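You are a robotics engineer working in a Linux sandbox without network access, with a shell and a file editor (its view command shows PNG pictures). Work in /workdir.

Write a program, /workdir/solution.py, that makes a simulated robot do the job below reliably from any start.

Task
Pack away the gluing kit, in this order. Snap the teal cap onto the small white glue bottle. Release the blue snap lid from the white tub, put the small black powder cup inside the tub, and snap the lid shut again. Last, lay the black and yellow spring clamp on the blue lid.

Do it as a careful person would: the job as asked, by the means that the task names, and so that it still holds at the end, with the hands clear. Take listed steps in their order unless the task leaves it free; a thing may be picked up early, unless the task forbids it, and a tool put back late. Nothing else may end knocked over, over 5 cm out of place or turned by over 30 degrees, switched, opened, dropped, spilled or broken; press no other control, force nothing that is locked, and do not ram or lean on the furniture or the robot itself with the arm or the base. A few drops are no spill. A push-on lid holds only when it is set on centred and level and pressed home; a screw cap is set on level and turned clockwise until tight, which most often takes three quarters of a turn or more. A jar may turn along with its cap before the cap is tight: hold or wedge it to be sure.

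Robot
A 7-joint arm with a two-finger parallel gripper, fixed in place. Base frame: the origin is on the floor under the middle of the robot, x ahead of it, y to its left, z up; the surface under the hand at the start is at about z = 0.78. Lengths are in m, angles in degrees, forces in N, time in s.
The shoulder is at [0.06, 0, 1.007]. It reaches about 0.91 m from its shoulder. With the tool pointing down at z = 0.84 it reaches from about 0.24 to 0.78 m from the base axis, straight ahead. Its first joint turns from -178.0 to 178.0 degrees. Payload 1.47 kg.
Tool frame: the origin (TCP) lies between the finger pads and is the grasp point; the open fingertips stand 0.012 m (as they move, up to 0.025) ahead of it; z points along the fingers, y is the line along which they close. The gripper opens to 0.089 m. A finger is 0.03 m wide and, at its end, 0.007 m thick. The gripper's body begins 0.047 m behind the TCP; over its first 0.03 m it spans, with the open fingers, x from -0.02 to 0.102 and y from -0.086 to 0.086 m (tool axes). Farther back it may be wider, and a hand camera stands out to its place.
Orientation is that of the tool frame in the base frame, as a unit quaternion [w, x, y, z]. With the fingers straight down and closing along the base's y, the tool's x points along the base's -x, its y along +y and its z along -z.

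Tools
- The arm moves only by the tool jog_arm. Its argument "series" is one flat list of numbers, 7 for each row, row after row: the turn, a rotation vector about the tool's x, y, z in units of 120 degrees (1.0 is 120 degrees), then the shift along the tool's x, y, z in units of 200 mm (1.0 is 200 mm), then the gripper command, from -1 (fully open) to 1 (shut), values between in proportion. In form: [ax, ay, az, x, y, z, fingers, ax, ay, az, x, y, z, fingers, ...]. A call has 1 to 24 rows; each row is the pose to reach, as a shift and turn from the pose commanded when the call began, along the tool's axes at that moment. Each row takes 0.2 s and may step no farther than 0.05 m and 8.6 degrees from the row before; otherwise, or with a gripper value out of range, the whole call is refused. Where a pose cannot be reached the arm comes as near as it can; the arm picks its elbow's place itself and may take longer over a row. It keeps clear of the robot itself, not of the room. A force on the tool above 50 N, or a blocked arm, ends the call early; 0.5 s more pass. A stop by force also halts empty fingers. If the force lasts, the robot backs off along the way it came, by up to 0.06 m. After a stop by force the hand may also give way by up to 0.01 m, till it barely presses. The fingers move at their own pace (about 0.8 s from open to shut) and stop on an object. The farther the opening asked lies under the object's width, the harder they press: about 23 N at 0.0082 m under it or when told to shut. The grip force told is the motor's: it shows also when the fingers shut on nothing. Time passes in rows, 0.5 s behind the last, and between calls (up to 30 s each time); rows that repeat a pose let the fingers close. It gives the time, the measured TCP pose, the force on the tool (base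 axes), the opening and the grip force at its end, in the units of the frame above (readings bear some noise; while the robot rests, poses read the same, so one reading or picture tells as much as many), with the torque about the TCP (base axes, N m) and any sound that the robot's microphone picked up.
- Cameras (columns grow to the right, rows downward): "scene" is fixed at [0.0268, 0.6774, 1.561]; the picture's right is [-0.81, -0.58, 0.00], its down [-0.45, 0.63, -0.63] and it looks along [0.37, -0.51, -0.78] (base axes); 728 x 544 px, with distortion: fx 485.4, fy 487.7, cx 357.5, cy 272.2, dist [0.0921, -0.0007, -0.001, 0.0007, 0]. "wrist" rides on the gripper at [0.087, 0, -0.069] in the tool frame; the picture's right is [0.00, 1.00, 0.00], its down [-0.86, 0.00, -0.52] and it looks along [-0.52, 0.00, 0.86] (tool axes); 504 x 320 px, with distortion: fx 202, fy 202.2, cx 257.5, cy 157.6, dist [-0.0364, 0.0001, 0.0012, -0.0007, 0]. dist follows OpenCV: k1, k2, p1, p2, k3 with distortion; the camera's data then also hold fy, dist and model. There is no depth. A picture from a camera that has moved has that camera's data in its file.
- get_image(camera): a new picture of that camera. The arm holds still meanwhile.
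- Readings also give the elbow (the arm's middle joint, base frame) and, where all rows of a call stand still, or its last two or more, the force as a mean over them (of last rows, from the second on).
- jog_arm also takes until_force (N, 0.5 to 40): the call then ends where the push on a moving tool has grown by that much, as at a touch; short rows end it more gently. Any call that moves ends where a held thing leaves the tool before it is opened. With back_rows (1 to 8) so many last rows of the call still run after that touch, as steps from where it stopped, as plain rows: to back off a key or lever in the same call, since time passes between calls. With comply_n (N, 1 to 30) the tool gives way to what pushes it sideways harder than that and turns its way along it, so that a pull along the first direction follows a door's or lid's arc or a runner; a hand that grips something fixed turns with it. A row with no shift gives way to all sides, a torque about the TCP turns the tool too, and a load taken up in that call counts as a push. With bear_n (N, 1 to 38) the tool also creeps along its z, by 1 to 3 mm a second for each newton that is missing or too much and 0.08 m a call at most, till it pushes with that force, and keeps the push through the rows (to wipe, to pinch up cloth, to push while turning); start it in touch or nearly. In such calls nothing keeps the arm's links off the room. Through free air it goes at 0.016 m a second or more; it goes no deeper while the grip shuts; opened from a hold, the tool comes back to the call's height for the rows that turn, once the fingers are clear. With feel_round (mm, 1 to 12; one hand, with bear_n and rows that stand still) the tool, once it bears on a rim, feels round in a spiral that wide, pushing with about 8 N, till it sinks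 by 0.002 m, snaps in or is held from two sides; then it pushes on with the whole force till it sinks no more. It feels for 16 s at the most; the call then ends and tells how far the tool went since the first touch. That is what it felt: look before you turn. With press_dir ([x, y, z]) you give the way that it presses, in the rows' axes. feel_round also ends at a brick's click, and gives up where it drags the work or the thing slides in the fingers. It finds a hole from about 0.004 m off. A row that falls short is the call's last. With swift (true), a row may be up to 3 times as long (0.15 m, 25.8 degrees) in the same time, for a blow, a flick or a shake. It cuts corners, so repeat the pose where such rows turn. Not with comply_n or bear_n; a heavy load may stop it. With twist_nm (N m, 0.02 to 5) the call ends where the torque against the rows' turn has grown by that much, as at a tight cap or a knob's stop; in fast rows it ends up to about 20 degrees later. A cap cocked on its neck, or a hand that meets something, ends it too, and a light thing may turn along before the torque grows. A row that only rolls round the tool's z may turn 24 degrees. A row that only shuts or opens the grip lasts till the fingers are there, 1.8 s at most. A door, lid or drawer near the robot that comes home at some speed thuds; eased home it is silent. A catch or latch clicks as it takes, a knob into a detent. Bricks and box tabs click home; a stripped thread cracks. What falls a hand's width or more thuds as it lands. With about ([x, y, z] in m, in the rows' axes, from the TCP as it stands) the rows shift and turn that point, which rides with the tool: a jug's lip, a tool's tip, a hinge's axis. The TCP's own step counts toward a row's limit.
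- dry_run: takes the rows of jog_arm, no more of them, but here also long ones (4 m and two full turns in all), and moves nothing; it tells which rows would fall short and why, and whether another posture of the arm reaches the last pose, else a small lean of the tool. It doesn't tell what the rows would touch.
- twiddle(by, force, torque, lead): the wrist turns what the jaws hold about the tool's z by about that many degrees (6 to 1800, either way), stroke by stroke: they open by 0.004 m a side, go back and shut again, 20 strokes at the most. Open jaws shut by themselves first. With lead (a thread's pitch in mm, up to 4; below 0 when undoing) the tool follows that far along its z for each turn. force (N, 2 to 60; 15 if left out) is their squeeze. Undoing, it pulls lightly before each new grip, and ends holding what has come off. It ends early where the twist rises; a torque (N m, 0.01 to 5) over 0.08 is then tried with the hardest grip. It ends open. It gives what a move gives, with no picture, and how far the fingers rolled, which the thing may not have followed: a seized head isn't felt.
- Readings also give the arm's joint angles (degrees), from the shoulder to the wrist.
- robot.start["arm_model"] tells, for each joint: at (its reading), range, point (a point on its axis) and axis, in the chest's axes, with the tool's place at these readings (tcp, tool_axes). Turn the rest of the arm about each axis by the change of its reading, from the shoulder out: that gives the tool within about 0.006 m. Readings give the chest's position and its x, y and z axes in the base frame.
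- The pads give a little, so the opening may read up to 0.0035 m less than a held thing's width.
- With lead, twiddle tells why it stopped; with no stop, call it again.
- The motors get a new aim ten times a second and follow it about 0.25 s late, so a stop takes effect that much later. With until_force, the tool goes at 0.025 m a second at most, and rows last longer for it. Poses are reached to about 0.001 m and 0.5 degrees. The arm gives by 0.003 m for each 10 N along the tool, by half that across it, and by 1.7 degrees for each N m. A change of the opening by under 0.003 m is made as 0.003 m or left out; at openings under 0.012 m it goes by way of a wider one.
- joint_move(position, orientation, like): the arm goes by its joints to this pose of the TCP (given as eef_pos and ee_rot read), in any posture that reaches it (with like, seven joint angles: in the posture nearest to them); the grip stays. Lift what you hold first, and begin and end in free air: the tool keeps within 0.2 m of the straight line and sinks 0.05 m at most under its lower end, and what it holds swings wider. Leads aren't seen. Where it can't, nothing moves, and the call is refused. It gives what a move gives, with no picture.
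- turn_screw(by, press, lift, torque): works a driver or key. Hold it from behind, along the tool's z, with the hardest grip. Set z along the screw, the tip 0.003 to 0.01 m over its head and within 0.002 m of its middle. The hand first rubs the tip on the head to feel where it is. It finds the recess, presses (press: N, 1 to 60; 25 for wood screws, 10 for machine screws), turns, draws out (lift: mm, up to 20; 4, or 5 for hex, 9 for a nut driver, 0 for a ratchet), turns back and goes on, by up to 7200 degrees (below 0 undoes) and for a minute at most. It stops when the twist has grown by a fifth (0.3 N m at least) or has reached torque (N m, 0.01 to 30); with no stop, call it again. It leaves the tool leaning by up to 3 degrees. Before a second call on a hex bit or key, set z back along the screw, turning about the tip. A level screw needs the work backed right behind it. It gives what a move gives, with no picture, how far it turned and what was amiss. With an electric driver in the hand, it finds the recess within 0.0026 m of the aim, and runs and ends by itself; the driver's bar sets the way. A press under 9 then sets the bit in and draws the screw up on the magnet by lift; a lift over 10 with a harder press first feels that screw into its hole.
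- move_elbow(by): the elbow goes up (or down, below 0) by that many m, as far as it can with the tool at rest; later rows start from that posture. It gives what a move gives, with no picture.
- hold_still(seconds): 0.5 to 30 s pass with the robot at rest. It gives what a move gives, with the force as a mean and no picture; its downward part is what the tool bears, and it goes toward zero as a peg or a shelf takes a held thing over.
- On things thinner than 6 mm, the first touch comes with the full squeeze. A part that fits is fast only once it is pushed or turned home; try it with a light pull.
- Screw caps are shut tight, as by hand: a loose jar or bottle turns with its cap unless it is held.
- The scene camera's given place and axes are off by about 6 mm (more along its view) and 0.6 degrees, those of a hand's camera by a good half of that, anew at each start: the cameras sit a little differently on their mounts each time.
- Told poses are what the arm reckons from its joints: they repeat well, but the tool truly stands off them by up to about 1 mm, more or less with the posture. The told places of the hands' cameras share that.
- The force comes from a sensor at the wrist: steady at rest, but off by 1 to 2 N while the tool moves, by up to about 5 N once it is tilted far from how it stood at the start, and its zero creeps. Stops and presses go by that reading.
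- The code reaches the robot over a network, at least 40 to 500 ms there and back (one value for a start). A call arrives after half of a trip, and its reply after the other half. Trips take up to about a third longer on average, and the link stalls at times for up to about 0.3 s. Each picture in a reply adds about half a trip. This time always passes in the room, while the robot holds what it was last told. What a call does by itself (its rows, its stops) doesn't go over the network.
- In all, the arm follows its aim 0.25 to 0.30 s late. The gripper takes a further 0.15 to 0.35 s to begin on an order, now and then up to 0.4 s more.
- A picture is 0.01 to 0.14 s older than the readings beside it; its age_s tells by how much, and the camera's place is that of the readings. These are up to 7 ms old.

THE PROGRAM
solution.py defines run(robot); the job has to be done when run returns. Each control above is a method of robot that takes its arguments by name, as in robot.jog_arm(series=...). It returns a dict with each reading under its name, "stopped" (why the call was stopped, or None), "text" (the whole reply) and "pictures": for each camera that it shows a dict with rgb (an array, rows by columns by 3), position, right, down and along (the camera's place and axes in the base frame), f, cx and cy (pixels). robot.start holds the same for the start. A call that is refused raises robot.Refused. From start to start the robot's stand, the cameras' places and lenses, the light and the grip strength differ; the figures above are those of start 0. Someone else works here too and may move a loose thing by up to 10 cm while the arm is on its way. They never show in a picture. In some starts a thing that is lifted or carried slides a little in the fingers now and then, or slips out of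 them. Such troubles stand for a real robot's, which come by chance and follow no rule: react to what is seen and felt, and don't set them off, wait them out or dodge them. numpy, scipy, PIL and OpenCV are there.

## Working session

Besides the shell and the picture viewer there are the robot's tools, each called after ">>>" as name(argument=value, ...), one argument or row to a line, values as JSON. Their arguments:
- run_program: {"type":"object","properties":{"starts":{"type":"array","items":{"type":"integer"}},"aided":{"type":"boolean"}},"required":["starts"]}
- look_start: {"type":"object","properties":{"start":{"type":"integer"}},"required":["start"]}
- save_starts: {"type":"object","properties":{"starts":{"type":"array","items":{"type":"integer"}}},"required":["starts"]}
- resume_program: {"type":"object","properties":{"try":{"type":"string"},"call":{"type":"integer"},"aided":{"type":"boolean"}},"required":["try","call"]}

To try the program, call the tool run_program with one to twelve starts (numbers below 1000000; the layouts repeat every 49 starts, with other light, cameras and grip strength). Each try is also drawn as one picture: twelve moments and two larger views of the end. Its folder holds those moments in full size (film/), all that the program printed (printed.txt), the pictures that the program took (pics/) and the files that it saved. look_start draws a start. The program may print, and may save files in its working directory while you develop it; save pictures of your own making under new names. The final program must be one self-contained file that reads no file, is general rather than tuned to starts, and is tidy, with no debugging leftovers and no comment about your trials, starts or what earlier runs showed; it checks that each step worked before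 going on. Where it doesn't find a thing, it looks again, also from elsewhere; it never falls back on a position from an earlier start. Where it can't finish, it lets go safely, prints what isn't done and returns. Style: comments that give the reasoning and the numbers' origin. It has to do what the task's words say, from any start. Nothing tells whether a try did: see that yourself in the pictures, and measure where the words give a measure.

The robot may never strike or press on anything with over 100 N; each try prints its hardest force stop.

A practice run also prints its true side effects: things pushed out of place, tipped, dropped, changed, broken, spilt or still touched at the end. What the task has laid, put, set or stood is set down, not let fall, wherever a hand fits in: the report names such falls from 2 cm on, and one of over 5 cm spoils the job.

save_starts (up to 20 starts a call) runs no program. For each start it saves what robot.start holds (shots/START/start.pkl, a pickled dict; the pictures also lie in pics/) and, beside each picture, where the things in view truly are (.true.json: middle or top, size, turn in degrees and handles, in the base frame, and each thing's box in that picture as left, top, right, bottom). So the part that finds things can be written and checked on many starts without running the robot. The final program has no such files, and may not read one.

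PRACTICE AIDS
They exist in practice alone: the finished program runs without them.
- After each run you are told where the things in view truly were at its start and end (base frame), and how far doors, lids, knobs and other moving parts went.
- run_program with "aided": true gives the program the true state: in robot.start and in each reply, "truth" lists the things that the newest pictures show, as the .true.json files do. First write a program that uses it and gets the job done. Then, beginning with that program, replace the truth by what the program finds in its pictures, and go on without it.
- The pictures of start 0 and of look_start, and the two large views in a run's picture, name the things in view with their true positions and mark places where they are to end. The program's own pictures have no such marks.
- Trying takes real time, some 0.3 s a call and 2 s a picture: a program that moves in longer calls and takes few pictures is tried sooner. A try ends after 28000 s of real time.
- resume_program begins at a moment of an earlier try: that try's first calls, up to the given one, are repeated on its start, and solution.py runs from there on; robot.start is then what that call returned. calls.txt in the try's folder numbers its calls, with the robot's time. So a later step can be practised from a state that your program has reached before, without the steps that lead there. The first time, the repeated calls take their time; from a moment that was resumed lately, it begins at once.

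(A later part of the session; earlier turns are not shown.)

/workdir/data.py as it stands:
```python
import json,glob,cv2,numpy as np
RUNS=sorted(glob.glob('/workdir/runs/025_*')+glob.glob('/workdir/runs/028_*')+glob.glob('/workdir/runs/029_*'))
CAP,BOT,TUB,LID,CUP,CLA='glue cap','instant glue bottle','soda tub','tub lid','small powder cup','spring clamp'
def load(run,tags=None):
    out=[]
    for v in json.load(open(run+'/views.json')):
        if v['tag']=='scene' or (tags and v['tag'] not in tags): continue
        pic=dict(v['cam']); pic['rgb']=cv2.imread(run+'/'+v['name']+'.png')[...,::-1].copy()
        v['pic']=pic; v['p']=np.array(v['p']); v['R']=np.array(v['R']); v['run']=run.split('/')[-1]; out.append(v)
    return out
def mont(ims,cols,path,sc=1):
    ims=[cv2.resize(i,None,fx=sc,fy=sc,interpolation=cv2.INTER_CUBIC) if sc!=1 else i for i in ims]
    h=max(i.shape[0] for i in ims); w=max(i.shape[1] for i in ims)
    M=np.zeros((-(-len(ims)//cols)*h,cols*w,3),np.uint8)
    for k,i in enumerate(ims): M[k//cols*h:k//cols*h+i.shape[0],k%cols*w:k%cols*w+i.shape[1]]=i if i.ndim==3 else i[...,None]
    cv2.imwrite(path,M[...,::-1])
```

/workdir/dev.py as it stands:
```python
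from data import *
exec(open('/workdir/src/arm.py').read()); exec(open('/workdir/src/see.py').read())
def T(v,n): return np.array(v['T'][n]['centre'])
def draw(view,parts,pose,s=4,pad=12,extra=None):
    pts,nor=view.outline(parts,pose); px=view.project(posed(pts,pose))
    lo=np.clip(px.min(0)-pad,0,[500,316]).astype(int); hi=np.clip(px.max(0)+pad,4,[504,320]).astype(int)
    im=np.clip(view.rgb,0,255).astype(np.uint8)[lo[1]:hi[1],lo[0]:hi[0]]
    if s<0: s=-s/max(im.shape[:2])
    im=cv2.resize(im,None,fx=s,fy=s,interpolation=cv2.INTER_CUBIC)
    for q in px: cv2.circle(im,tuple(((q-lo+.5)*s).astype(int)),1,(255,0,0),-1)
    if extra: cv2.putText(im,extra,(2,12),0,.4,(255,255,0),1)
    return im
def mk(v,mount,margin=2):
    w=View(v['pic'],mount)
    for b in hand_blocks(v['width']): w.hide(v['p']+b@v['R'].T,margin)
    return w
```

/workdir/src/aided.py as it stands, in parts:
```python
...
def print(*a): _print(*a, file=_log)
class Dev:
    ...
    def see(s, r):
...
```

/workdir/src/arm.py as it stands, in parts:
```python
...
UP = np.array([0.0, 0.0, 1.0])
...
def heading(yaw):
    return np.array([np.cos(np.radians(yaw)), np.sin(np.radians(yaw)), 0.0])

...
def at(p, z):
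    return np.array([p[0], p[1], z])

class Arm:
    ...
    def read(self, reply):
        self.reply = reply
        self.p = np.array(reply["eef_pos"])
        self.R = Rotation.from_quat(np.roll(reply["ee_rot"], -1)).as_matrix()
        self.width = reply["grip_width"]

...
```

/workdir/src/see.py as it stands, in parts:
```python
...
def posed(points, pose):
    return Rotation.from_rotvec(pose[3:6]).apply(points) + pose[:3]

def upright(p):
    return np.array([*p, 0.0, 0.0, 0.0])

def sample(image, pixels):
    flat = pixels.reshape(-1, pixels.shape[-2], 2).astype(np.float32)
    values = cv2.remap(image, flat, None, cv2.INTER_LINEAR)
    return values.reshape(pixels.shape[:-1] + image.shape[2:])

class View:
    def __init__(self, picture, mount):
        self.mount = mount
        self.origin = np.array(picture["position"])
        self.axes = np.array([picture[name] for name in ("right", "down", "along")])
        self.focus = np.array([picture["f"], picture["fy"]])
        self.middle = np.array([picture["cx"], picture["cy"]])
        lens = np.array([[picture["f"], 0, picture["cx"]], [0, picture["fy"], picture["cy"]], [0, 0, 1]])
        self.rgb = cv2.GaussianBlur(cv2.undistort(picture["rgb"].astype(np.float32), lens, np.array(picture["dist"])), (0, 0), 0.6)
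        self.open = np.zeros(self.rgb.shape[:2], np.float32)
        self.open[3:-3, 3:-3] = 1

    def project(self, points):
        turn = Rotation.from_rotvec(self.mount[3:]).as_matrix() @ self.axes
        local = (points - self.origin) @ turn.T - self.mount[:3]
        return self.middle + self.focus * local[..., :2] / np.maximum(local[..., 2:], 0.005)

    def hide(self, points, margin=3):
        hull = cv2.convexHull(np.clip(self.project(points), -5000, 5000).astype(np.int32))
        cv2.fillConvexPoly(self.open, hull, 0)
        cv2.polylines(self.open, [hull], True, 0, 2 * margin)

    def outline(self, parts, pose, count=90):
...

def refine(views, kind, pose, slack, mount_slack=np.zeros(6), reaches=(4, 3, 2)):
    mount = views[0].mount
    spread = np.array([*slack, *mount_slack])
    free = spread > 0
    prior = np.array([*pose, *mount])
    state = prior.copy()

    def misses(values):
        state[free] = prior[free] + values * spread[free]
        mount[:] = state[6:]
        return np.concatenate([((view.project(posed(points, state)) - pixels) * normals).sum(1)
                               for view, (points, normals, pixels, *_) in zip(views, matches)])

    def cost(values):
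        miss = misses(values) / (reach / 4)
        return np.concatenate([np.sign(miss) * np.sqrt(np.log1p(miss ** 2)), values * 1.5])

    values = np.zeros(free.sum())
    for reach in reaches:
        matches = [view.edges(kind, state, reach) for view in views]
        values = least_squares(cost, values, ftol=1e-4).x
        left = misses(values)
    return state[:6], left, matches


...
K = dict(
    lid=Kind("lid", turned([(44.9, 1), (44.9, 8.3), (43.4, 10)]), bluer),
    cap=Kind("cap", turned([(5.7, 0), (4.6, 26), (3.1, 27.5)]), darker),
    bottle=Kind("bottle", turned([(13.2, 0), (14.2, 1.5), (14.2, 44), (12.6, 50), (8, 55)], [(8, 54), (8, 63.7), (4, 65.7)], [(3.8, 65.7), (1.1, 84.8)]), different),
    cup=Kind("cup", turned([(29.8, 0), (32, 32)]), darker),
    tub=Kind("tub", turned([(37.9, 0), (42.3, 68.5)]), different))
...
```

```bash
cd /workdir && python - <<'E'
s=open('src/see.py').read()
s=s.replace('''        self.open[3:-3, 3:-3] = 1
''','''        self.open[3:-3, 3:-3] = 1
        across, down = (cv2.Sobel(self.rgb, cv2.CV_32F, *order) / 8 for order in ((1, 0), (0, 1)))
        energy = (across ** 2 + down ** 2).sum(2, keepdims=True) + 5.0 ** 2
        self.grain = np.dstack([(across ** 2 - down ** 2).sum(2), 2 * (across * down).sum(2)]) / energy
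        red, green, blue = np.log(self.rgb + 10).transpose(2, 0, 1)
        self.colour = dict(
            blue=ramp(blue - red, 0.1, 0.3) * ramp(blue - green, 0.02, 0.08),
            teal=ramp(green - red, 0.0, 0.25) * ramp(blue - green, 0.12, 0.04) * ramp(blue - green, -0.35, -0.25),
            yellow=ramp(green - blue, 0.4, 0.6) * ramp(red - green, 0.3, 0.2),
            black=ramp(green - np.median(green), -0.2, -0.7))
''')
s=s.replace("class View:",'''def ramp(value, none, full):
    return np.clip((value - none) / (full - none), 0, 1)

class View:''')
s=s.replace("def refine(views",'''def likeness(views, kind, pose, shifts):
    total, count = np.zeros(len(shifts)), np.full(len(shifts), 0.3)
    for view in views:
        centre = view.project(pose[:3])
        if np.any(np.abs(centre - view.middle) > view.middle + 20):
            continue
        points, normals = view.outline(kind.parts, pose, 60)
        pixels = view.project(posed(points, pose) + shifts[:, None])
        seen = sample(view.open, pixels)
        along = np.stack([normals[:, 0] ** 2 - normals[:, 1] ** 2, 2 * normals[:, 0] * normals[:, 1]], 1)
        total += ((sample(view.grain, pixels) * along).sum(2) * seen).mean(1)
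        count += seen.mean(1)
    return total / count

def search(views, kind, near, radius):
    distance = min(np.linalg.norm(view.origin - near) for view in views)
    step = 1.5 * distance / views[0].focus[0]
    shifts = np.mgrid[-8:8, -8:8, :1].reshape(3, -1).T * step
    tiles = np.mgrid[-20:21, -20:21, :1].reshape(3, -1).T * step * 16
    found = []
    for tile in tiles[np.linalg.norm(tiles, axis=1) < radius + 8 * step]:
        scores = likeness(views, kind, upright(near + tile), shifts)
        found.append((scores.max(), near + tile + shifts[scores.argmax()]))
    return sorted(found, key=lambda entry: -entry[0])

def refine(views''')
open('src/see.py','w').write(s)
E
cat > t6.py <<'E'
from dev import *
import pickle,time
M=pickle.load(open('mounts.pkl','rb'))
N=dict(lid=LID,cap=CAP,bottle=BOT,cup=CUP)
for r in RUNS[:1]+RUNS[2:5]+RUNS[6:]:
    vs=load(r,['survey','caphigh','cuphigh']); views=[mk(v,M[r]) for v in vs[:3]]; out=[]; t=time.time()
    for k,n in N.items():
        z=.843 if k=='lid' else .78; tr=at(T(vs[3],n),z)
        F=search(views,K[k],at(T(vs[3],LID),z),.45)
        good=[f for f in F if np.linalg.norm(f[1]-tr)<.012]; bad=[f for f in F if np.linalg.norm(f[1]-tr)>.03]
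        out.append('%s %.2f/%.2f'%(k,good[0][0] if good else 0,bad[0][0]))
    print(vs[0]['run'],out,'%.1fs'%(time.time()-t))
E
python t6.py
```

```text
025_start1 ['lid 0.82/0.36', 'cap 0.70/0.60', 'bottle 0.55/0.33', 'cup 0.82/0.29'] 3.6s
025_start3 ['lid 0.81/0.36', 'cap 0.72/0.57', 'bottle 0.55/0.34', 'cup 0.77/0.39'] 3.6s
025_start4 ['lid 0.78/0.32', 'cap 0.71/0.64', 'bottle 0.56/0.35', 'cup 0.81/0.36'] 3.5s
025_start5 ['lid 0.81/0.27', 'cap 0.66/0.56', 'bottle 0.49/0.29', 'cup 0.76/0.41'] 3.6s
028_start2 ['lid 0.79/0.34', 'cap 0.75/0.57', 'bottle 0.51/0.41', 'cup 0.81/0.35'] 3.6s
028_start6 ['lid 0.82/0.35', 'cap 0.70/0.56', 'bottle 0.53/0.32', 'cup 0.81/0.29'] 3.6s
028_start7 ['lid 0.81/0.34', 'cap 0.71/0.55', 'bottle 0.59/0.45', 'cup 0.82/0.30'] 3.9s
028_start8 ['lid 0.81/0.38', 'cap 0.68/0.62', 'bottle 0.51/0.38', 'cup 0.80/0.39'] 3.7s
029_start10 ['lid 0.81/0.28', 'cap 0.67/0.54', 'bottle 0.53/0.32', 'cup 0.78/0.43'] 3.6s
029_start11 ['lid 0.82/0.37', 'cap 0.71/0.56', 'bottle 0.54/0.35', 'cup 0.80/0.30'] 3.7s
029_start13 ['lid 0.81/0.39', 'cap 0.67/0.66', 'bottle 0.50/0.36', 'cup 0.79/0.40'] 3.5s
029_start15 ['lid 0.80/0.32', 'cap 0.67/0.55', 'bottle 0.61/0.29', 'cup 0.81/0.39'] 3.3s
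029_start16 ['lid 0.81/0.30', 'cap 0.68/0.54', 'bottle 0.51/0.34', 'cup 0.78/0.31'] 3.6s
029_start17 ['lid 0.81/0.35', 'cap 0.67/0.57', 'bottle 0.54/0.33', 'cup 0.81/0.36'] 3.5s
029_start18 ['lid 0.81/0.41', 'cap 0.69/0.62', 'bottle 0.44/0.38', 'cup 0.77/0.42'] 3.7s
029_start9 ['lid 0.82/0.32', 'cap 0.70/0.67', 'bottle 0.54/0.36', 'cup 0.78/0.37'] 3.5s
```

```bash
cd /workdir && cat > t7.py <<'E'
from dev import *
for r in RUNS[:1]+RUNS[2:5]+RUNS[6:]:
    vs=json.load(open(r+'/views.json')); out=[]
    for tags,n in ((['caphand','botover'],CAP),(['lidhand','lidover'],LID),(['cuphand','tubover'],CUP),(['clamphand','clampover'],CLA)):
        o=[]
        for v in vs:
            if v['tag'] in tags:
                R=np.array(v['R']); p=np.array(v['cam']['position'])-R@[.0868,0,-.069]; d=R.T@(T(v,n)-p)*1e3
                o.append('%d,%d,%d/%d'%(*np.round(d),v['T'][n]['tilt']))
        out.append(' '.join(o))
    print(r[-7:],' | '.join(out))
E
python t7.py
```

```text
_start1 -1,0,25/0 -1,0,25/0 | -31,0,6/0 -30,0,13/1 -30,0,13/1 | 1,1,27/0 1,0,28/0 | 20,22,12/2 20,21,13/2
_start3 0,0,24/1 0,0,24/1 | -31,0,6/0 -31,0,12/0 -30,0,13/0 | 0,0,28/0 0,1,28/1 | 23,22,14/2 26,23,13/3
_start4 1,-1,24/1 1,-1,24/1 | -32,0,6/1 -30,0,12/1 -31,-1,12/1 | 0,0,28/1 1,0,29/1 | -23,-22,13/2 -22,-22,13/1
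_start5 0,0,25/0 0,0,25/1 | -31,0,6/0 -31,0,12/1 -32,0,12/2 | 0,-1,28/1 0,0,28/1 | -21,-22,13/1 -22,-22,13/1
_start2 1,0,25/0 0,0,25/0 | -29,0,6/0 -29,0,12/1 -29,0,13/1 | 0,0,28/1 0,0,28/0 | -23,-22,14/2 -23,-22,14/2
_start6 0,-1,25/0 0,0,24/1 | -30,0,6/0 -28,-1,12/0 -28,-1,12/0 | 0,-1,28/0 0,0,28/0 | 83,40,113/2 383,100,103/2
_start7 0,0,24/0 0,1,24/1 | -28,0,6/1 -29,1,11/0 -29,1,12/0 | 0,0,29/1 0,0,28/0 | -22,-22,14/1 -22,-21,14/1
_start8 0,0,25/0 0,-1,25/0 | -30,0,5/0 -30,0,13/1 -29,0,12/0 | -1,0,27/1 -1,0,28/1 | -22,-21,15/1 -22,-21,14/1
start10 1,0,25/1 0,0,24/1 | -29,0,7/0 -30,0,13/0 -30,0,12/0 | 0,0,28/1 0,0,27/1 | -22,-21,14/1 -28,-21,12/6
start11 0,0,25/0 0,0,25/0 | -29,-1,6/1 -25,1,93/0 80,76,87/0 | 1,-1,28/0 1,0,29/0 | 15,30,106/2 434,45,103/2
start13 0,0,122/0 -63,-78,118/0 | -28,0,5/1 -32,0,89/0 44,99,86/0 | 0,0,28/0 0,1,28/1 | -24,-22,14/3 -23,-22,14/3
start15 0,1,24/1 1,0,25/1 | -30,1,6/1 -53,6,101/0 7,103,88/0 | 0,0,28/0 0,1,28/1 | -22,-22,13/1 -22,-21,13/1
start16 0,0,24/1 0,0,24/1 | -29,0,6/1 -29,0,12/0 -29,0,12/0 | 0,-1,28/1 -1,0,28/1 | -21,-22,14/2 -21,-21,13/2
start17 1,1,24/1 1,1,24/1 | -28,1,6/1 -29,0,11/1 -29,0,10/1 | -1,1,27/1 0,0,27/1 | -21,-22,13/2 -21,-21,12/2
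start18 0,0,24/1 0,0,24/1 | -29,0,6/0 -28,0,13/0 -28,0,12/0 | 0,1,28/0 0,0,27/0 | -23,-23,14/2 -24,-21,14/1
_start9 0,0,24/1 0,0,25/0 | -30,0,7/0 -31,-1,12/0 -31,0,12/0 | 0,0,29/0 0,0,29/0 | -21,-22,13/1 -21,-22,13/1
```

```bash
cd /workdir && cat > t8.py <<'E'
from dev import *
import pickle
M=pickle.load(open('mounts.pkl','rb')); ims=[]
for r,tag,k in ((RUNS[0],'clamplow',0),(RUNS[3],'clamphigh',0),(RUNS[3],'survey',0),(RUNS[8],'clamplow',0)):
    v=[v for v in load(r,[tag])][k]; w=mk(v,M[r]); y=v['T'][CLA]['yaw']; c=T(v,CLA)-heading(y+90)*.018
    X,Y=np.meshgrid(np.arange(-100,100,.25),np.arange(-60,60,.25))
    P=at(c,.78+.021)+X[...,None]*heading(y)/1e3-Y[...,None]*heading(y+90)/1e3
    im=(255*(sample(w.rgb,w.project(P))/255)**.7).astype(np.uint8).copy()
    im[::40,:,:]//=2; im[:,::40,:]//=2; im[240]=(255,0,0); im[:,400]=(255,0,0); ims.append(im)
    print(tag,np.round((w.origin-c)@heading(y),3),np.round((w.origin-c)@heading(y+90),3),w.origin[2]-.78)
mont(ims,2,'/tmp/m1.png')
E
python t8.py
```

```text
clamplow -0.068 -0.0 0.16859999999999997
clamphigh 0.037 0.0 0.24919999999999987
survey 0.048 -0.045 0.3691
clamplow 0.106 -0.001 0.16920000000000002
```

View /tmp/m1.png

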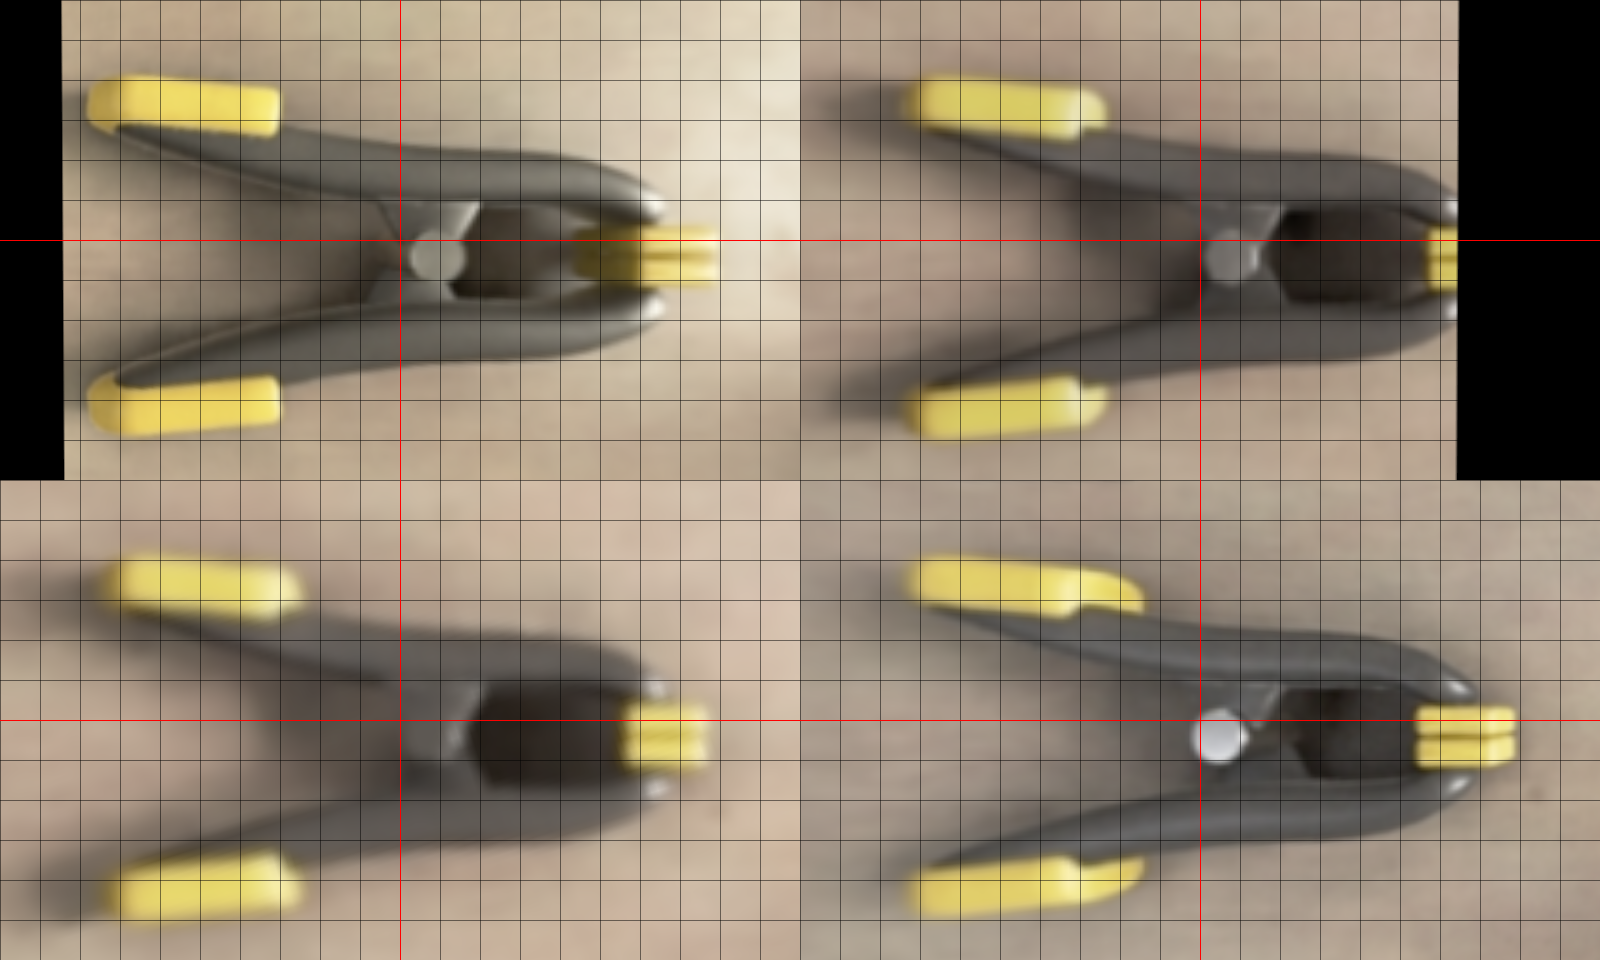

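```bash
cd /workdir && cat > t9.py <<'E'
from dev import *
import pickle
M=pickle.load(open('mounts.pkl','rb')); ims=[]
for r in (RUNS[0],RUNS[4],RUNS[6],RUNS[9],RUNS[10],RUNS[12],RUNS[14],RUNS[16]):
    vs=load(r,['survey','lidhigh','calib']); views=[mk(v,M[r]) for v in vs]; c=at(T(vs[3],LID),.78)
    cells=c+np.mgrid[-55:56,-55:56,:1].reshape(3,-1).T*.01
    vox=cells[:,None]+UP*np.arange(0,.16,.01)[:,None]
    warm=[np.log((w.rgb[...,0]+10)/(w.rgb[...,2]+10)) for w in views]
    ring=np.array([c+heading(a)*.08 for a in range(0,360,10)])
    vals=np.concatenate([sample(m,w.project(ring)[None])[0][sample(w.open,w.project(ring)[None])[0]>.5] for m,w in zip(warm,views)]); ref=np.median(vals)
    carved=np.zeros(vox.shape[:2]); seen=np.zeros(vox.shape[:2])
    for m,w in zip(warm,views):
        wood=((m>ref-.1)&(w.colour['yellow']<.5)&(w.rgb[...,1]>.3*np.median(w.rgb[...,1]))).astype(np.float32); px=w.project(vox); o=sample(w.open,px)
        carved+=(sample(wood,px)*o>.9); seen+=o>.9
    bare=(carved[:,0]>0).reshape(111,111).astype(np.uint8)
    n,lab,st,_=cv2.connectedComponentsWithStats(cv2.morphologyEx(bare,cv2.MORPH_OPEN,np.ones((3,3))),connectivity=4); big=lab==1+st[1:,4].argmax()
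    top=cv2.fillConvexPoly(np.zeros((111,111),np.uint8),cv2.convexHull(cv2.findNonZero(big.astype(np.uint8))),1)
    solid=(carved==0)&(seen>0)
    h1=np.cumprod(solid,1).sum(1).reshape(111,111); h2=(solid*np.arange(1,17)).max(1).reshape(111,111)*(1-bare)
    im=np.dstack([h1*16,h2*16,(1-top)*120]).astype(np.uint8); im[top==0,:2]//=4
    for t in vs[3]['T'].values():
        i,j=np.round((np.array(t['centre'])-c)[:2]/.01+55).astype(int)
        if 0<=i<111 and 0<=j<111: im[i,j]=(255,0,255)
    ims.append(cv2.resize(im[::-1,::-1],None,fx=4,fy=4,interpolation=cv2.INTER_NEAREST)); print(round(ref,2),end=' ')
mont(ims,4,'/tmp/m1.png')
E
python t9.py
```

```text
0.32 0.29 0.08 0.22 0.1 0.08 0.16 0.21 
```

View /tmp/m1.png

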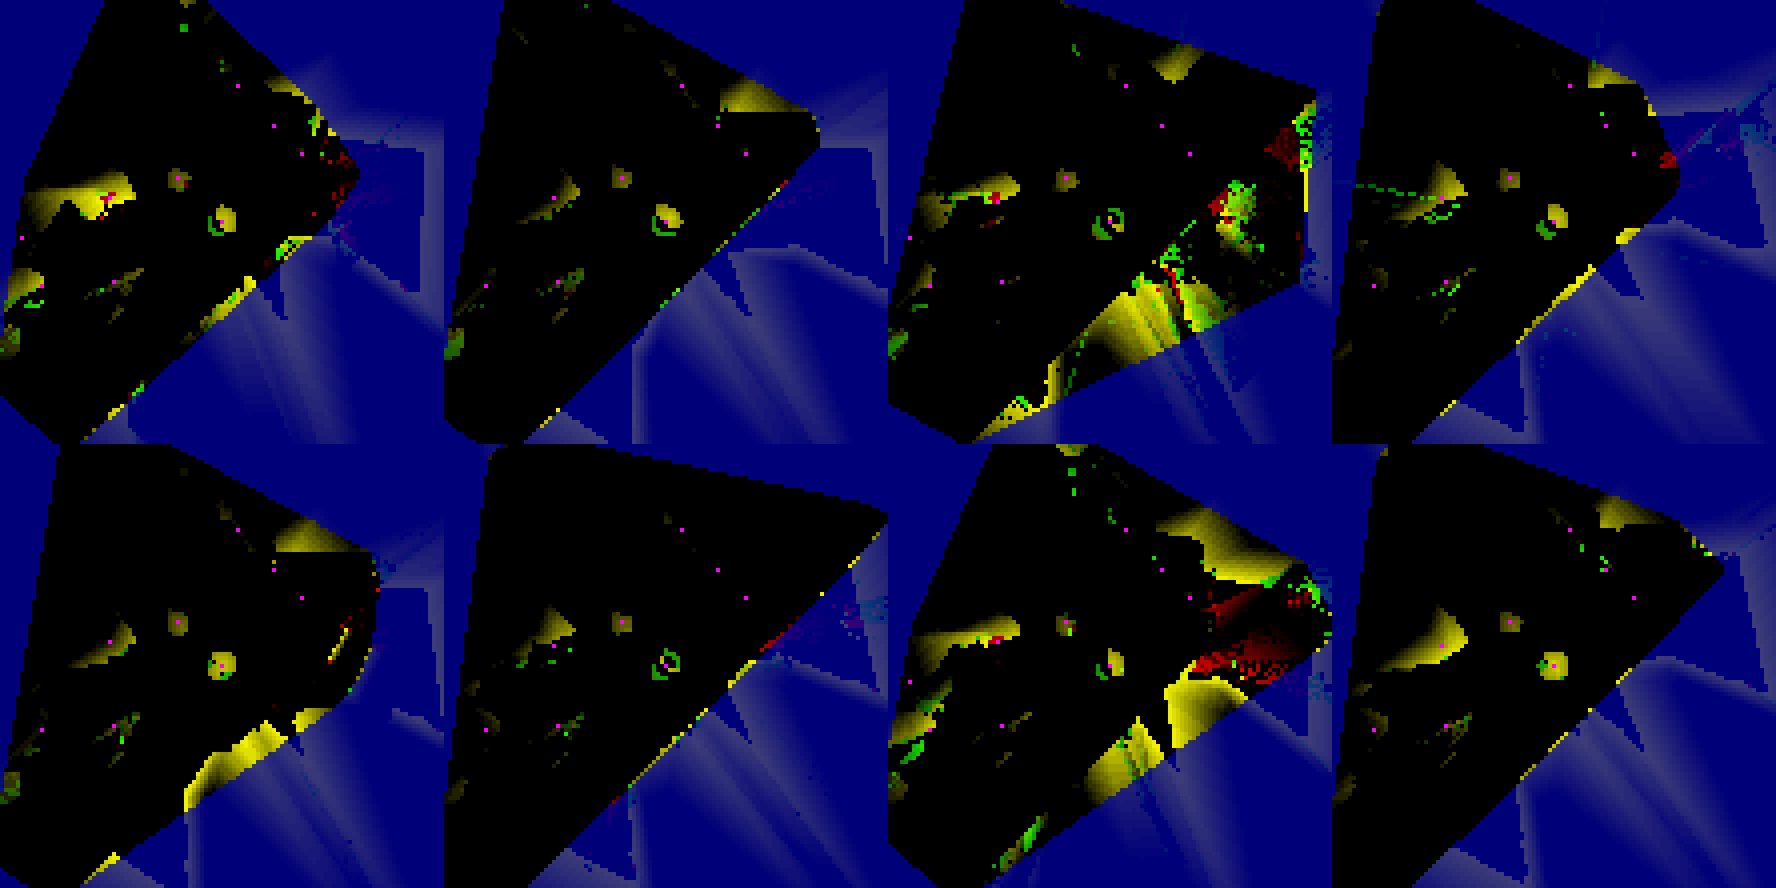

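```bash
cd /workdir && cat > t10.py <<'E'
from dev import *
import pickle,time,sys
M=pickle.load(open('mounts.pkl','rb'))
Z0=np.zeros((1,3)); XY=[.01,.01,0,0,0,0]
cases=[('cap',CAP,t) for t in ('caphigh','caplow','capped')]+[('bottle',BOT,t) for t in ('botside','botover','capped')]+[('cup',CUP,t) for t in ('cuphigh','cuplow','cupin')]+[('tub',TUB,t) for t in ('tublook','tubover','cupin','tublook2','lidover')]+[('lid',LID,t) for t in ('lidhigh','lidlook','lidside','loose','lidnear','lidlook2','lidparked','lidon')]
H=dict(cap=.014,bottle=.043,cup=.016,tub=.035,lid=.005)
D={r:load(r) for r in RUNS[:1]+RUNS[2:5]+RUNS[6:]}
for k,n,tag in cases[int(sys.argv[1])::2]:
    S=[]
    for r,vs in D.items():
        for v in [v for v in vs if v['tag']==tag][:2]:
            w=mk(v,M[r]); tr=T(v,n)-UP*H[k]
            if tag in('botside','botover','tublook','tubover','tublook2','lidover'):
                hn,hk={'b':(CAP,'cap'),'t':(CUP,'cup')}[tag[0]] if tag not in('tublook2','lidover') else (LID,'lid')
                w.hide(posed(K[hk].parts[0],upright(T(v,hn)-UP*H[hk])),3)
            if np.linalg.norm(tr-v['p'])>.25: continue
            F=search([w],K[k],tr+[.013,.007,0],.11)
            def q(p): pose=refine([w],K[k],upright(p),XY,reaches=(3,2,1.5))[0]; return likeness([w],K[k],pose,Z0)[0],pose
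            good=[f for f in F if np.linalg.norm(f[1]-tr)<.008]; bad=[f for f in F if np.linalg.norm(f[1]-tr)>.02]
            g,pose=q(good[0][1] if good else tr); S.append((g,good[0][0] if good else 0,q(bad[0][1])[0],np.linalg.norm(pose[:3]-tr)*1e3))
    S=np.array(S); print('%-7s%-10s n %2d true min %.2f med %.2f (coarse min %.2f) false max %.2f  least gap %.2f  err max %.1f'%(k,tag,len(S),S[:,0].min(),np.median(S[:,0]),S[:,1].min(),S[:,2].max(),(S[:,0]-S[:,2]).min(),S[:,3].max()),flush=True)
E
(python t10.py 0 > /tmp/o1 2>&1 & python t10.py 1 > /tmp/o2 2>&1; wait); cat /tmp/o1 /tmp/o2 | sort
```

```text
bottle botover    n 16 true min 0.44 med 0.59 (coarse min 0.45) false max 0.35  least gap 0.26  err max 1.5
bottle botside    n 32 true min 0.42 med 0.59 (coarse min 0.46) false max 0.29  least gap 0.19  err max 5.3
bottle capped     n 16 true min 0.31 med 0.50 (coarse min 0.37) false max 0.32  least gap 0.03  err max 7.2
cap    caphigh    n 16 true min 0.48 med 0.56 (coarse min 0.48) false max 0.44  least gap 0.07  err max 1.7
cap    caplow     n 16 true min 0.60 med 0.67 (coarse min 0.62) false max 0.49  least gap 0.18  err max 1.8
cap    capped     n 16 true min 0.60 med 0.69 (coarse min 0.60) false max 0.38  least gap 0.31  err max 1.4
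cup    cuphigh    n 16 true min 0.61 med 0.67 (coarse min 0.64) false max 0.44  least gap 0.22  err max 1.9
cup    cupin      n 16 true min 0.24 med 0.45 (coarse min 0.47) false max 0.54  least gap -0.26  err max 8.5
cup    cuplow     n 16 true min 0.44 med 0.58 (coarse min 0.46) false max 0.45  least gap 0.21  err max 2.2
lid    lidhigh    n 16 true min 0.69 med 0.71 (coarse min 0.69) false max 0.42  least gap 0.29  err max 1.4
lid    lidlook    n 16 true min 0.68 med 0.70 (coarse min 0.68) false max 0.20  least gap 0.50  err max 1.3
lid    lidlook2   n 16 true min 0.70 med 0.71 (coarse min 0.69) false max 0.41  least gap 0.31  err max 1.7
lid    lidnear    n 32 true min 0.66 med 0.70 (coarse min 0.66) false max 0.30  least gap 0.40  err max 2.1
lid    lidon      n 16 true min 0.70 med 0.73 (coarse min 0.71) false max 0.37  least gap 0.36  err max 1.4
lid    lidparked  n 16 true min 0.69 med 0.71 (coarse min 0.69) false max 0.44  least gap 0.27  err max 1.8
lid    lidside    n 16 true min 0.57 med 0.69 (coarse min 0.59) false max 0.31  least gap 0.26  err max 1.7
lid    loose      n 16 true min 0.67 med 0.69 (coarse min 0.68) false max 0.23  least gap 0.45  err max 0.9
tub    cupin      n 16 true min 0.65 med 0.68 (coarse min 0.63) false max 0.36  least gap 0.30  err max 1.4
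tub    lidover    n 16 true min 0.48 med 0.56 (coarse min 0.48) false max 0.27  least gap 0.30  err max 1.7
tub    tublook    n 16 true min 0.59 med 0.66 (coarse min 0.56) false max 0.37  least gap 0.25  err max 1.5
tub    tublook2   n 16 true min 0.61 med 0.67 (coarse min 0.63) false max 0.25  least gap 0.37  err max 1.7
tub    tubover    n 16 true min 0.49 med 0.56 (coarse min 0.48) false max 0.33  least gap 0.23  err max 3.3
```

```bash
cd /workdir && cat > src/a_arm.py <<'E'
"""Pack away the gluing kit: cap the bottle, shut the powder cup in the tub, lay the clamp on the lid.

Things are found by fitting the outlines of their shapes to the edges in the hand camera's
pictures, and each is looked at again from close by just before the hand goes for it. Every
way down is guarded by the force sensor. A step counts as done when picture, touch or sound
says so; otherwise the hand lets go safely and the step begins anew with a fresh look.

Lengths are in m and angles in degrees, shapes in mm. A thing's pose is six numbers: the middle
of its underside in the base frame, and a rotation vector in radians.
"""
from collections import namedtuple
from itertools import permutations

import cv2
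import numpy as np
from scipy.optimize import least_squares
from scipy.spatial import cKDTree
from scipy.spatial.transform import Rotation

UP = np.array([0.0, 0.0, 1.0])
STILL = np.zeros(3)

# From the robot's description.
WIDE = 0.089                        # the gripper's full opening
SHOULDER = np.array([0.06, 0.0])
ROUGH_TABLE = 0.78                  # good enough for the first look; a touch then gives the height


class Setback(Exception):
    """A step didn't go as it should, and may be tried again."""


class Slip(Setback):
    """The held thing has left the fingers."""


# ---------------------------------------------------------------------------------- geometry

def heading(yaw):
    return np.array([np.cos(np.radians(yaw)), np.sin(np.radians(yaw)), 0.0])


def bearing(way):
    return np.degrees(np.arctan2(way[1], way[0]))


def azimuth(p):
    return bearing(p[:2] - SHOULDER)


def at(p, z):
    return np.array([p[0], p[1], z])


def apart(p, q):
    """The distance between two places, seen from above."""
    return np.linalg.norm(p[:2] - q[:2])


def attitude(yaw, pitch=0.0):
    """The tool's axes. At pitch 0 the fingers point down and close across the heading, along
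    which the camera looks from behind them. A pitch below 0 swings the camera up."""
    return Rotation.from_euler("yz", [-pitch, yaw], degrees=True).as_matrix() @ np.diag([-1.0, 1.0, -1.0])


def upright(p, yaw=0.0):
    return np.array([*p[:3], 0.0, 0.0, np.radians(yaw)])


def posed(points, pose):
    return Rotation.from_rotvec(pose[3:6]).apply(points) + pose[:3]


def axes_of(pose):
    return Rotation.from_rotvec(pose[3:6]).as_matrix()


def reframed(pose, axes, origin):
    """A pose given in the frame with these axes and this origin, as seen from outside it."""
    return np.array([*(axes @ pose[:3] + origin), *Rotation.from_matrix(axes @ axes_of(pose)).as_rotvec()])


# ----------------------------------------------------------------------------------- the arm

def tip_length(width):
    """How far the fingertips stand ahead of the TCP: they swing forward as they close."""
    return np.interp(width, [0, 0.04, 0.06, 0.08, WIDE], [0.024, 0.023, 0.0205, 0.0145, 0.012])


def hand_blocks(width):
    """Convex blocks (tool frame) that cover what the camera sees of fingers, links and palm."""
    half, tip = width / 2, tip_length(width)
    finger = [(half, tip), (half + 0.008, tip), (half + 0.018, tip - 0.04), (half, tip - 0.05)]
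    links = [(half + 0.005, tip - 0.036), (half + 0.02, tip - 0.036), (0.08, -0.055), (half * 0.3, -0.055)]
    palm = [(x, y, z) for x in (0, 0.032) for y in (-0.05, 0.05) for z in (-0.047, -0.07)]
    return [np.array(palm)] + [np.array([(x, side * y, z) for y, z in block for x in (-0.016, 0.016)])
                               for block in (finger, links) for side in (-1, 1)]


def hand_balls(width):
    """Balls (tool x, y, z and radius) that cover fingers, links, camera, palm and wrist."""
    half = width / 2
    jaws = [(0, side * (half + out), z, radius) for side in (-1, 1)
            for out, z, radius in ((0.004, 0.004, 0.016), (0.012, -0.02, 0.02), (0.022, -0.055, 0.024))]
    return np.array(jaws + [(0.087, 0, -0.072, 0.028), (0, 0, -0.1, 0.055), (0, 0, -0.16, 0.05),
                            (0, 0, -0.22, 0.06), (0, 0, -0.28, 0.075)])


class Arm:
    """Moves in the base frame on top of the robot's tool-relative rows."""

    def __init__(self, robot):
        self.robot = robot
        self.opening = WIDE
        self.sound = None               # the last "pop" or "snap" that was heard
        self.read(robot.start)

    def read(self, reply):
        self.p = np.array(reply["eef_pos"])
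        self.axes = Rotation.from_quat(np.roll(reply["ee_rot"], -1)).as_matrix()
        self.width, self.squeeze = reply["grip_width"], reply["grasp_force"]
        self.yaw = self.unwound(bearing(self.axes[:, 1]) - 90, self.p)
        self.pitch = np.degrees(np.arctan2(self.axes[:, 2] @ heading(self.yaw), -self.axes[2, 2]))
        for line in reply["text"].splitlines():
            if line.startswith("heard"):
                self.sound = max(("pop", "snap"), key=line.rfind) if "pop" in line or "snap" in line else self.sound

    @staticmethod
    def unwound(yaw, p):
        """The last joint has its stop where the hand faces away from the shoulder, so yaws
        are counted from there and never turn across it."""
        return azimuth(p) + (yaw - azimuth(p)) % 360

    def series(self, rows):
        fingers = np.clip(1 - 2 * self.opening / WIDE, -1, 1)
        return [float(x) for turn, shift in rows
                for x in (*self.axes.T @ turn / 120, *self.axes.T @ shift / 0.2, fingers)]

    def jog(self, rows, **options):
        """Run rows of (turn, shift) in base axes. Tells whether a touch ended them as asked."""
        reply = self.robot.jog_arm(series=self.series(rows), **options)
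        self.read(reply)
        if reply["stopped"] and "left the tool" in reply["stopped"]:
            raise Slip("the held thing slipped out of the fingers")
        if reply["stopped"] and "until_force" not in options:
            raise Setback("the arm was stopped: " + reply["stopped"])
        return bool(reply["stopped"])

    def course(self, p, yaw, pitch, step):
        """Stances (x, y, z, yaw, pitch) along a straight line, each within a row's limits."""
        start = np.array([*self.p, self.yaw, self.pitch])
        way = np.array([*p, self.unwound(yaw, p), pitch]) - start
        count = int(np.ceil(max(1, np.linalg.norm(way[:3]) / step, np.hypot(*way[3:]) / 7.5)))
        return start + way * np.arange(1, count + 1)[:, None] / count

    def row_to(self, stance):
        turn = Rotation.from_matrix(attitude(*stance[3:]) @ self.axes.T).as_rotvec(degrees=True)
        return turn, stance[:3] - self.p

    def reaches(self, p, yaw, pitch):
        stances = self.course(p, yaw, pitch, 0.04)
        rows = [self.row_to(stance) for stance in stances[::-3][::-1]]
        return "fall short" not in self.robot.dry_run(series=self.series(rows))["text"]

    def move(self, p, yaw=None, pitch=None, step=0.04, within=0.003, **options):
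        """Go straight to a pose, correcting up to twice for what the joints' play leaves over.
        Tells whether a touch ended the move."""
        yaw, pitch = self.yaw if yaw is None else yaw, self.pitch if pitch is None else pitch
        arrivals = 0
        while arrivals < 3:
            stances = self.course(p, yaw, pitch, step)
            rows = [self.row_to(stance) for stance in stances[:22]]
            if self.jog(rows + rows[-1:], **options):       # the repeated row lets the arm settle
                return True
            turn, shift = self.row_to(stances[:22][-1])
            if np.linalg.norm(shift) > 0.03 or np.linalg.norm(turn) > 8:
                raise Setback("the arm can't reach the place")
            if len(stances) <= 22:
                arrivals += 1
                if np.linalg.norm(shift) < within:
                    break
        return False

    def swing(self, p, yaw):
        """Go by the joints into the plain elbow-up posture, from wherever the wrist is wound."""
        posture = [azimuth(p), 0, 0, 100, 0, 85, 180 - (yaw - azimuth(p)) % 360]
        quaternion = np.roll(Rotation.from_matrix(attitude(yaw)).as_quat(), 1)
        self.read(self.robot.joint_move(position=[float(x) for x in p], like=[float(x) for x in posture],
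                                        orientation=[float(x) for x in quaternion]))

    def feel(self, p, force=2.5, step=0.004):
        """Creep toward a place and tell whether something was met on the way. The sensor errs
        by up to 2 N in motion, so a stop counts only once a firmer try gets no farther."""
        stopped_at = None
        while self.move(p, step=step, until_force=force):
            if stopped_at is not None and np.linalg.norm(self.p - stopped_at) < 0.003:
                return True
            stopped_at, force = self.p, force + 0.5
        return False

    def slide(self, p, force=2.5, step=0.004):
        """Go to a place along a way that ought to be free."""
        if self.feel(p, force, step) and np.linalg.norm(self.p - p) > 0.004:
            raise Setback("the hand met something on its way")

    def grip(self, opening):
        """Set the fingers; the still rows after it show whether the grip lasts."""
        self.opening = opening
        for count in (1, 3):
            self.read(self.robot.jog_arm(series=self.series([(STILL, STILL)] * count)))

    def press(self):
        """Push down harder step by step until something snaps. Push fits take 5 to 35 N. The
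        arm bends sideways under load, which would tip the work, so each step steers back, and
        that steering is undone as the push eases."""
        start, steered = self.p, np.zeros(3)
        for force in range(6, 39, 4):
            if self.sound == "snap":
                break
            back = at(start - self.p, 0)
            steered += back
            self.jog([(STILL, back)] * 5, bear_n=force)
        self.jog([(STILL, -steered * min(1, row / 5)) for row in range(1, 10)], bear_n=1)

    def lever(self, degrees, force):
        """Raise the fingertips about the upper edge of the pads while bearing straight down."""
        axis = np.cross(heading(self.yaw), -UP)
        self.jog([(-axis * 0.5 * row, STILL) for row in range(1, 2 * degrees + 1)] or [(STILL, STILL)] * 5,
                 bear_n=force, press_dir=[float(x) for x in self.axes.T @ -UP], about=[0.012, 0, 0.011])
E
python - <<'E'
import numpy as np
exec(open('/workdir/src/a_arm.py').read())
y=30; u=-heading(y); print(np.cross(UP,u), -np.cross(heading(y),-UP), np.cross(heading(y),UP), attitude(y)[:,1], attitude(y,-78)[:,2],u)
E
grep -h "" runs/029_start13/calls.txt | head -3; grep -E "^(in|grip|bear|lever on|open|out) " runs/029_start13/log.txt | cut -c1-190
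```

```text
[ 0.5       -0.8660254  0.       ] [ 0.5       -0.8660254 -0.       ] [ 0.5       -0.8660254  0.       ] [-0.5        0.8660254  0.       ] [-0.84710067 -0.4890738  -0.20791169] [-0.8660254 -0.5       -0.       ]
1 4.0 s joint_move
2 6.5 s jog_arm
3 6.8 s get_image
in t 132.0 p [0.3922, 0.2693, 0.8242] F [-0.3, -0.1, -0.1] T [0.01, -0.03, 0.03] w 0.0888 0.1 | tub [0.404, 0.262, 0.815] t0 lid [0.404, 0.262, 0.848] t0 
grip t 134.1 p [0.392, 0.2695, 0.8246] F [-0.5, 0.4, 1.9] T [-0.04, -0.08, 0.03] w 0.0776 27.6 | tub [0.405, 0.262, 0.815] t0 lid [0.405, 0.262, 0.848] t0 
bear t 136.0 p [0.3921, 0.2695, 0.8246] F [-0.7, -0.4, 5.7] T [0.01, 0.05, 0.01] w 0.0776 27.8 | tub [0.405, 0.262, 0.815] t0 lid [0.405, 0.262, 0.848] t0 
lever on t 146.5 p [0.3899, 0.2717, 0.8264] F [-0.6, 0.1, 5.0] T [-0.01, -0.27, 0.01] w 0.0772 27.5 | tub [0.405, 0.262, 0.815] t0 lid [0.405, 0.262, 0.851] t2 
open t 148.3 p [0.3897, 0.2717, 0.8264] F [-0.1, 0.0, -0.4] T [-0.01, -0.06, 0.0] w 0.0888 0.1 | tub [0.405, 0.262, 0.815] t0 lid [0.405, 0.262, 0.849] t0 
out t 150.3 p [0.3276, 0.311, 0.8249] F [-0.2, -0.1, -0.2] T [-0.01, -0.05, 0.01] w 0.0888 0.0 | tub [0.405, 0.262, 0.815] t0 lid [0.405, 0.262, 0.849] t0 
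```

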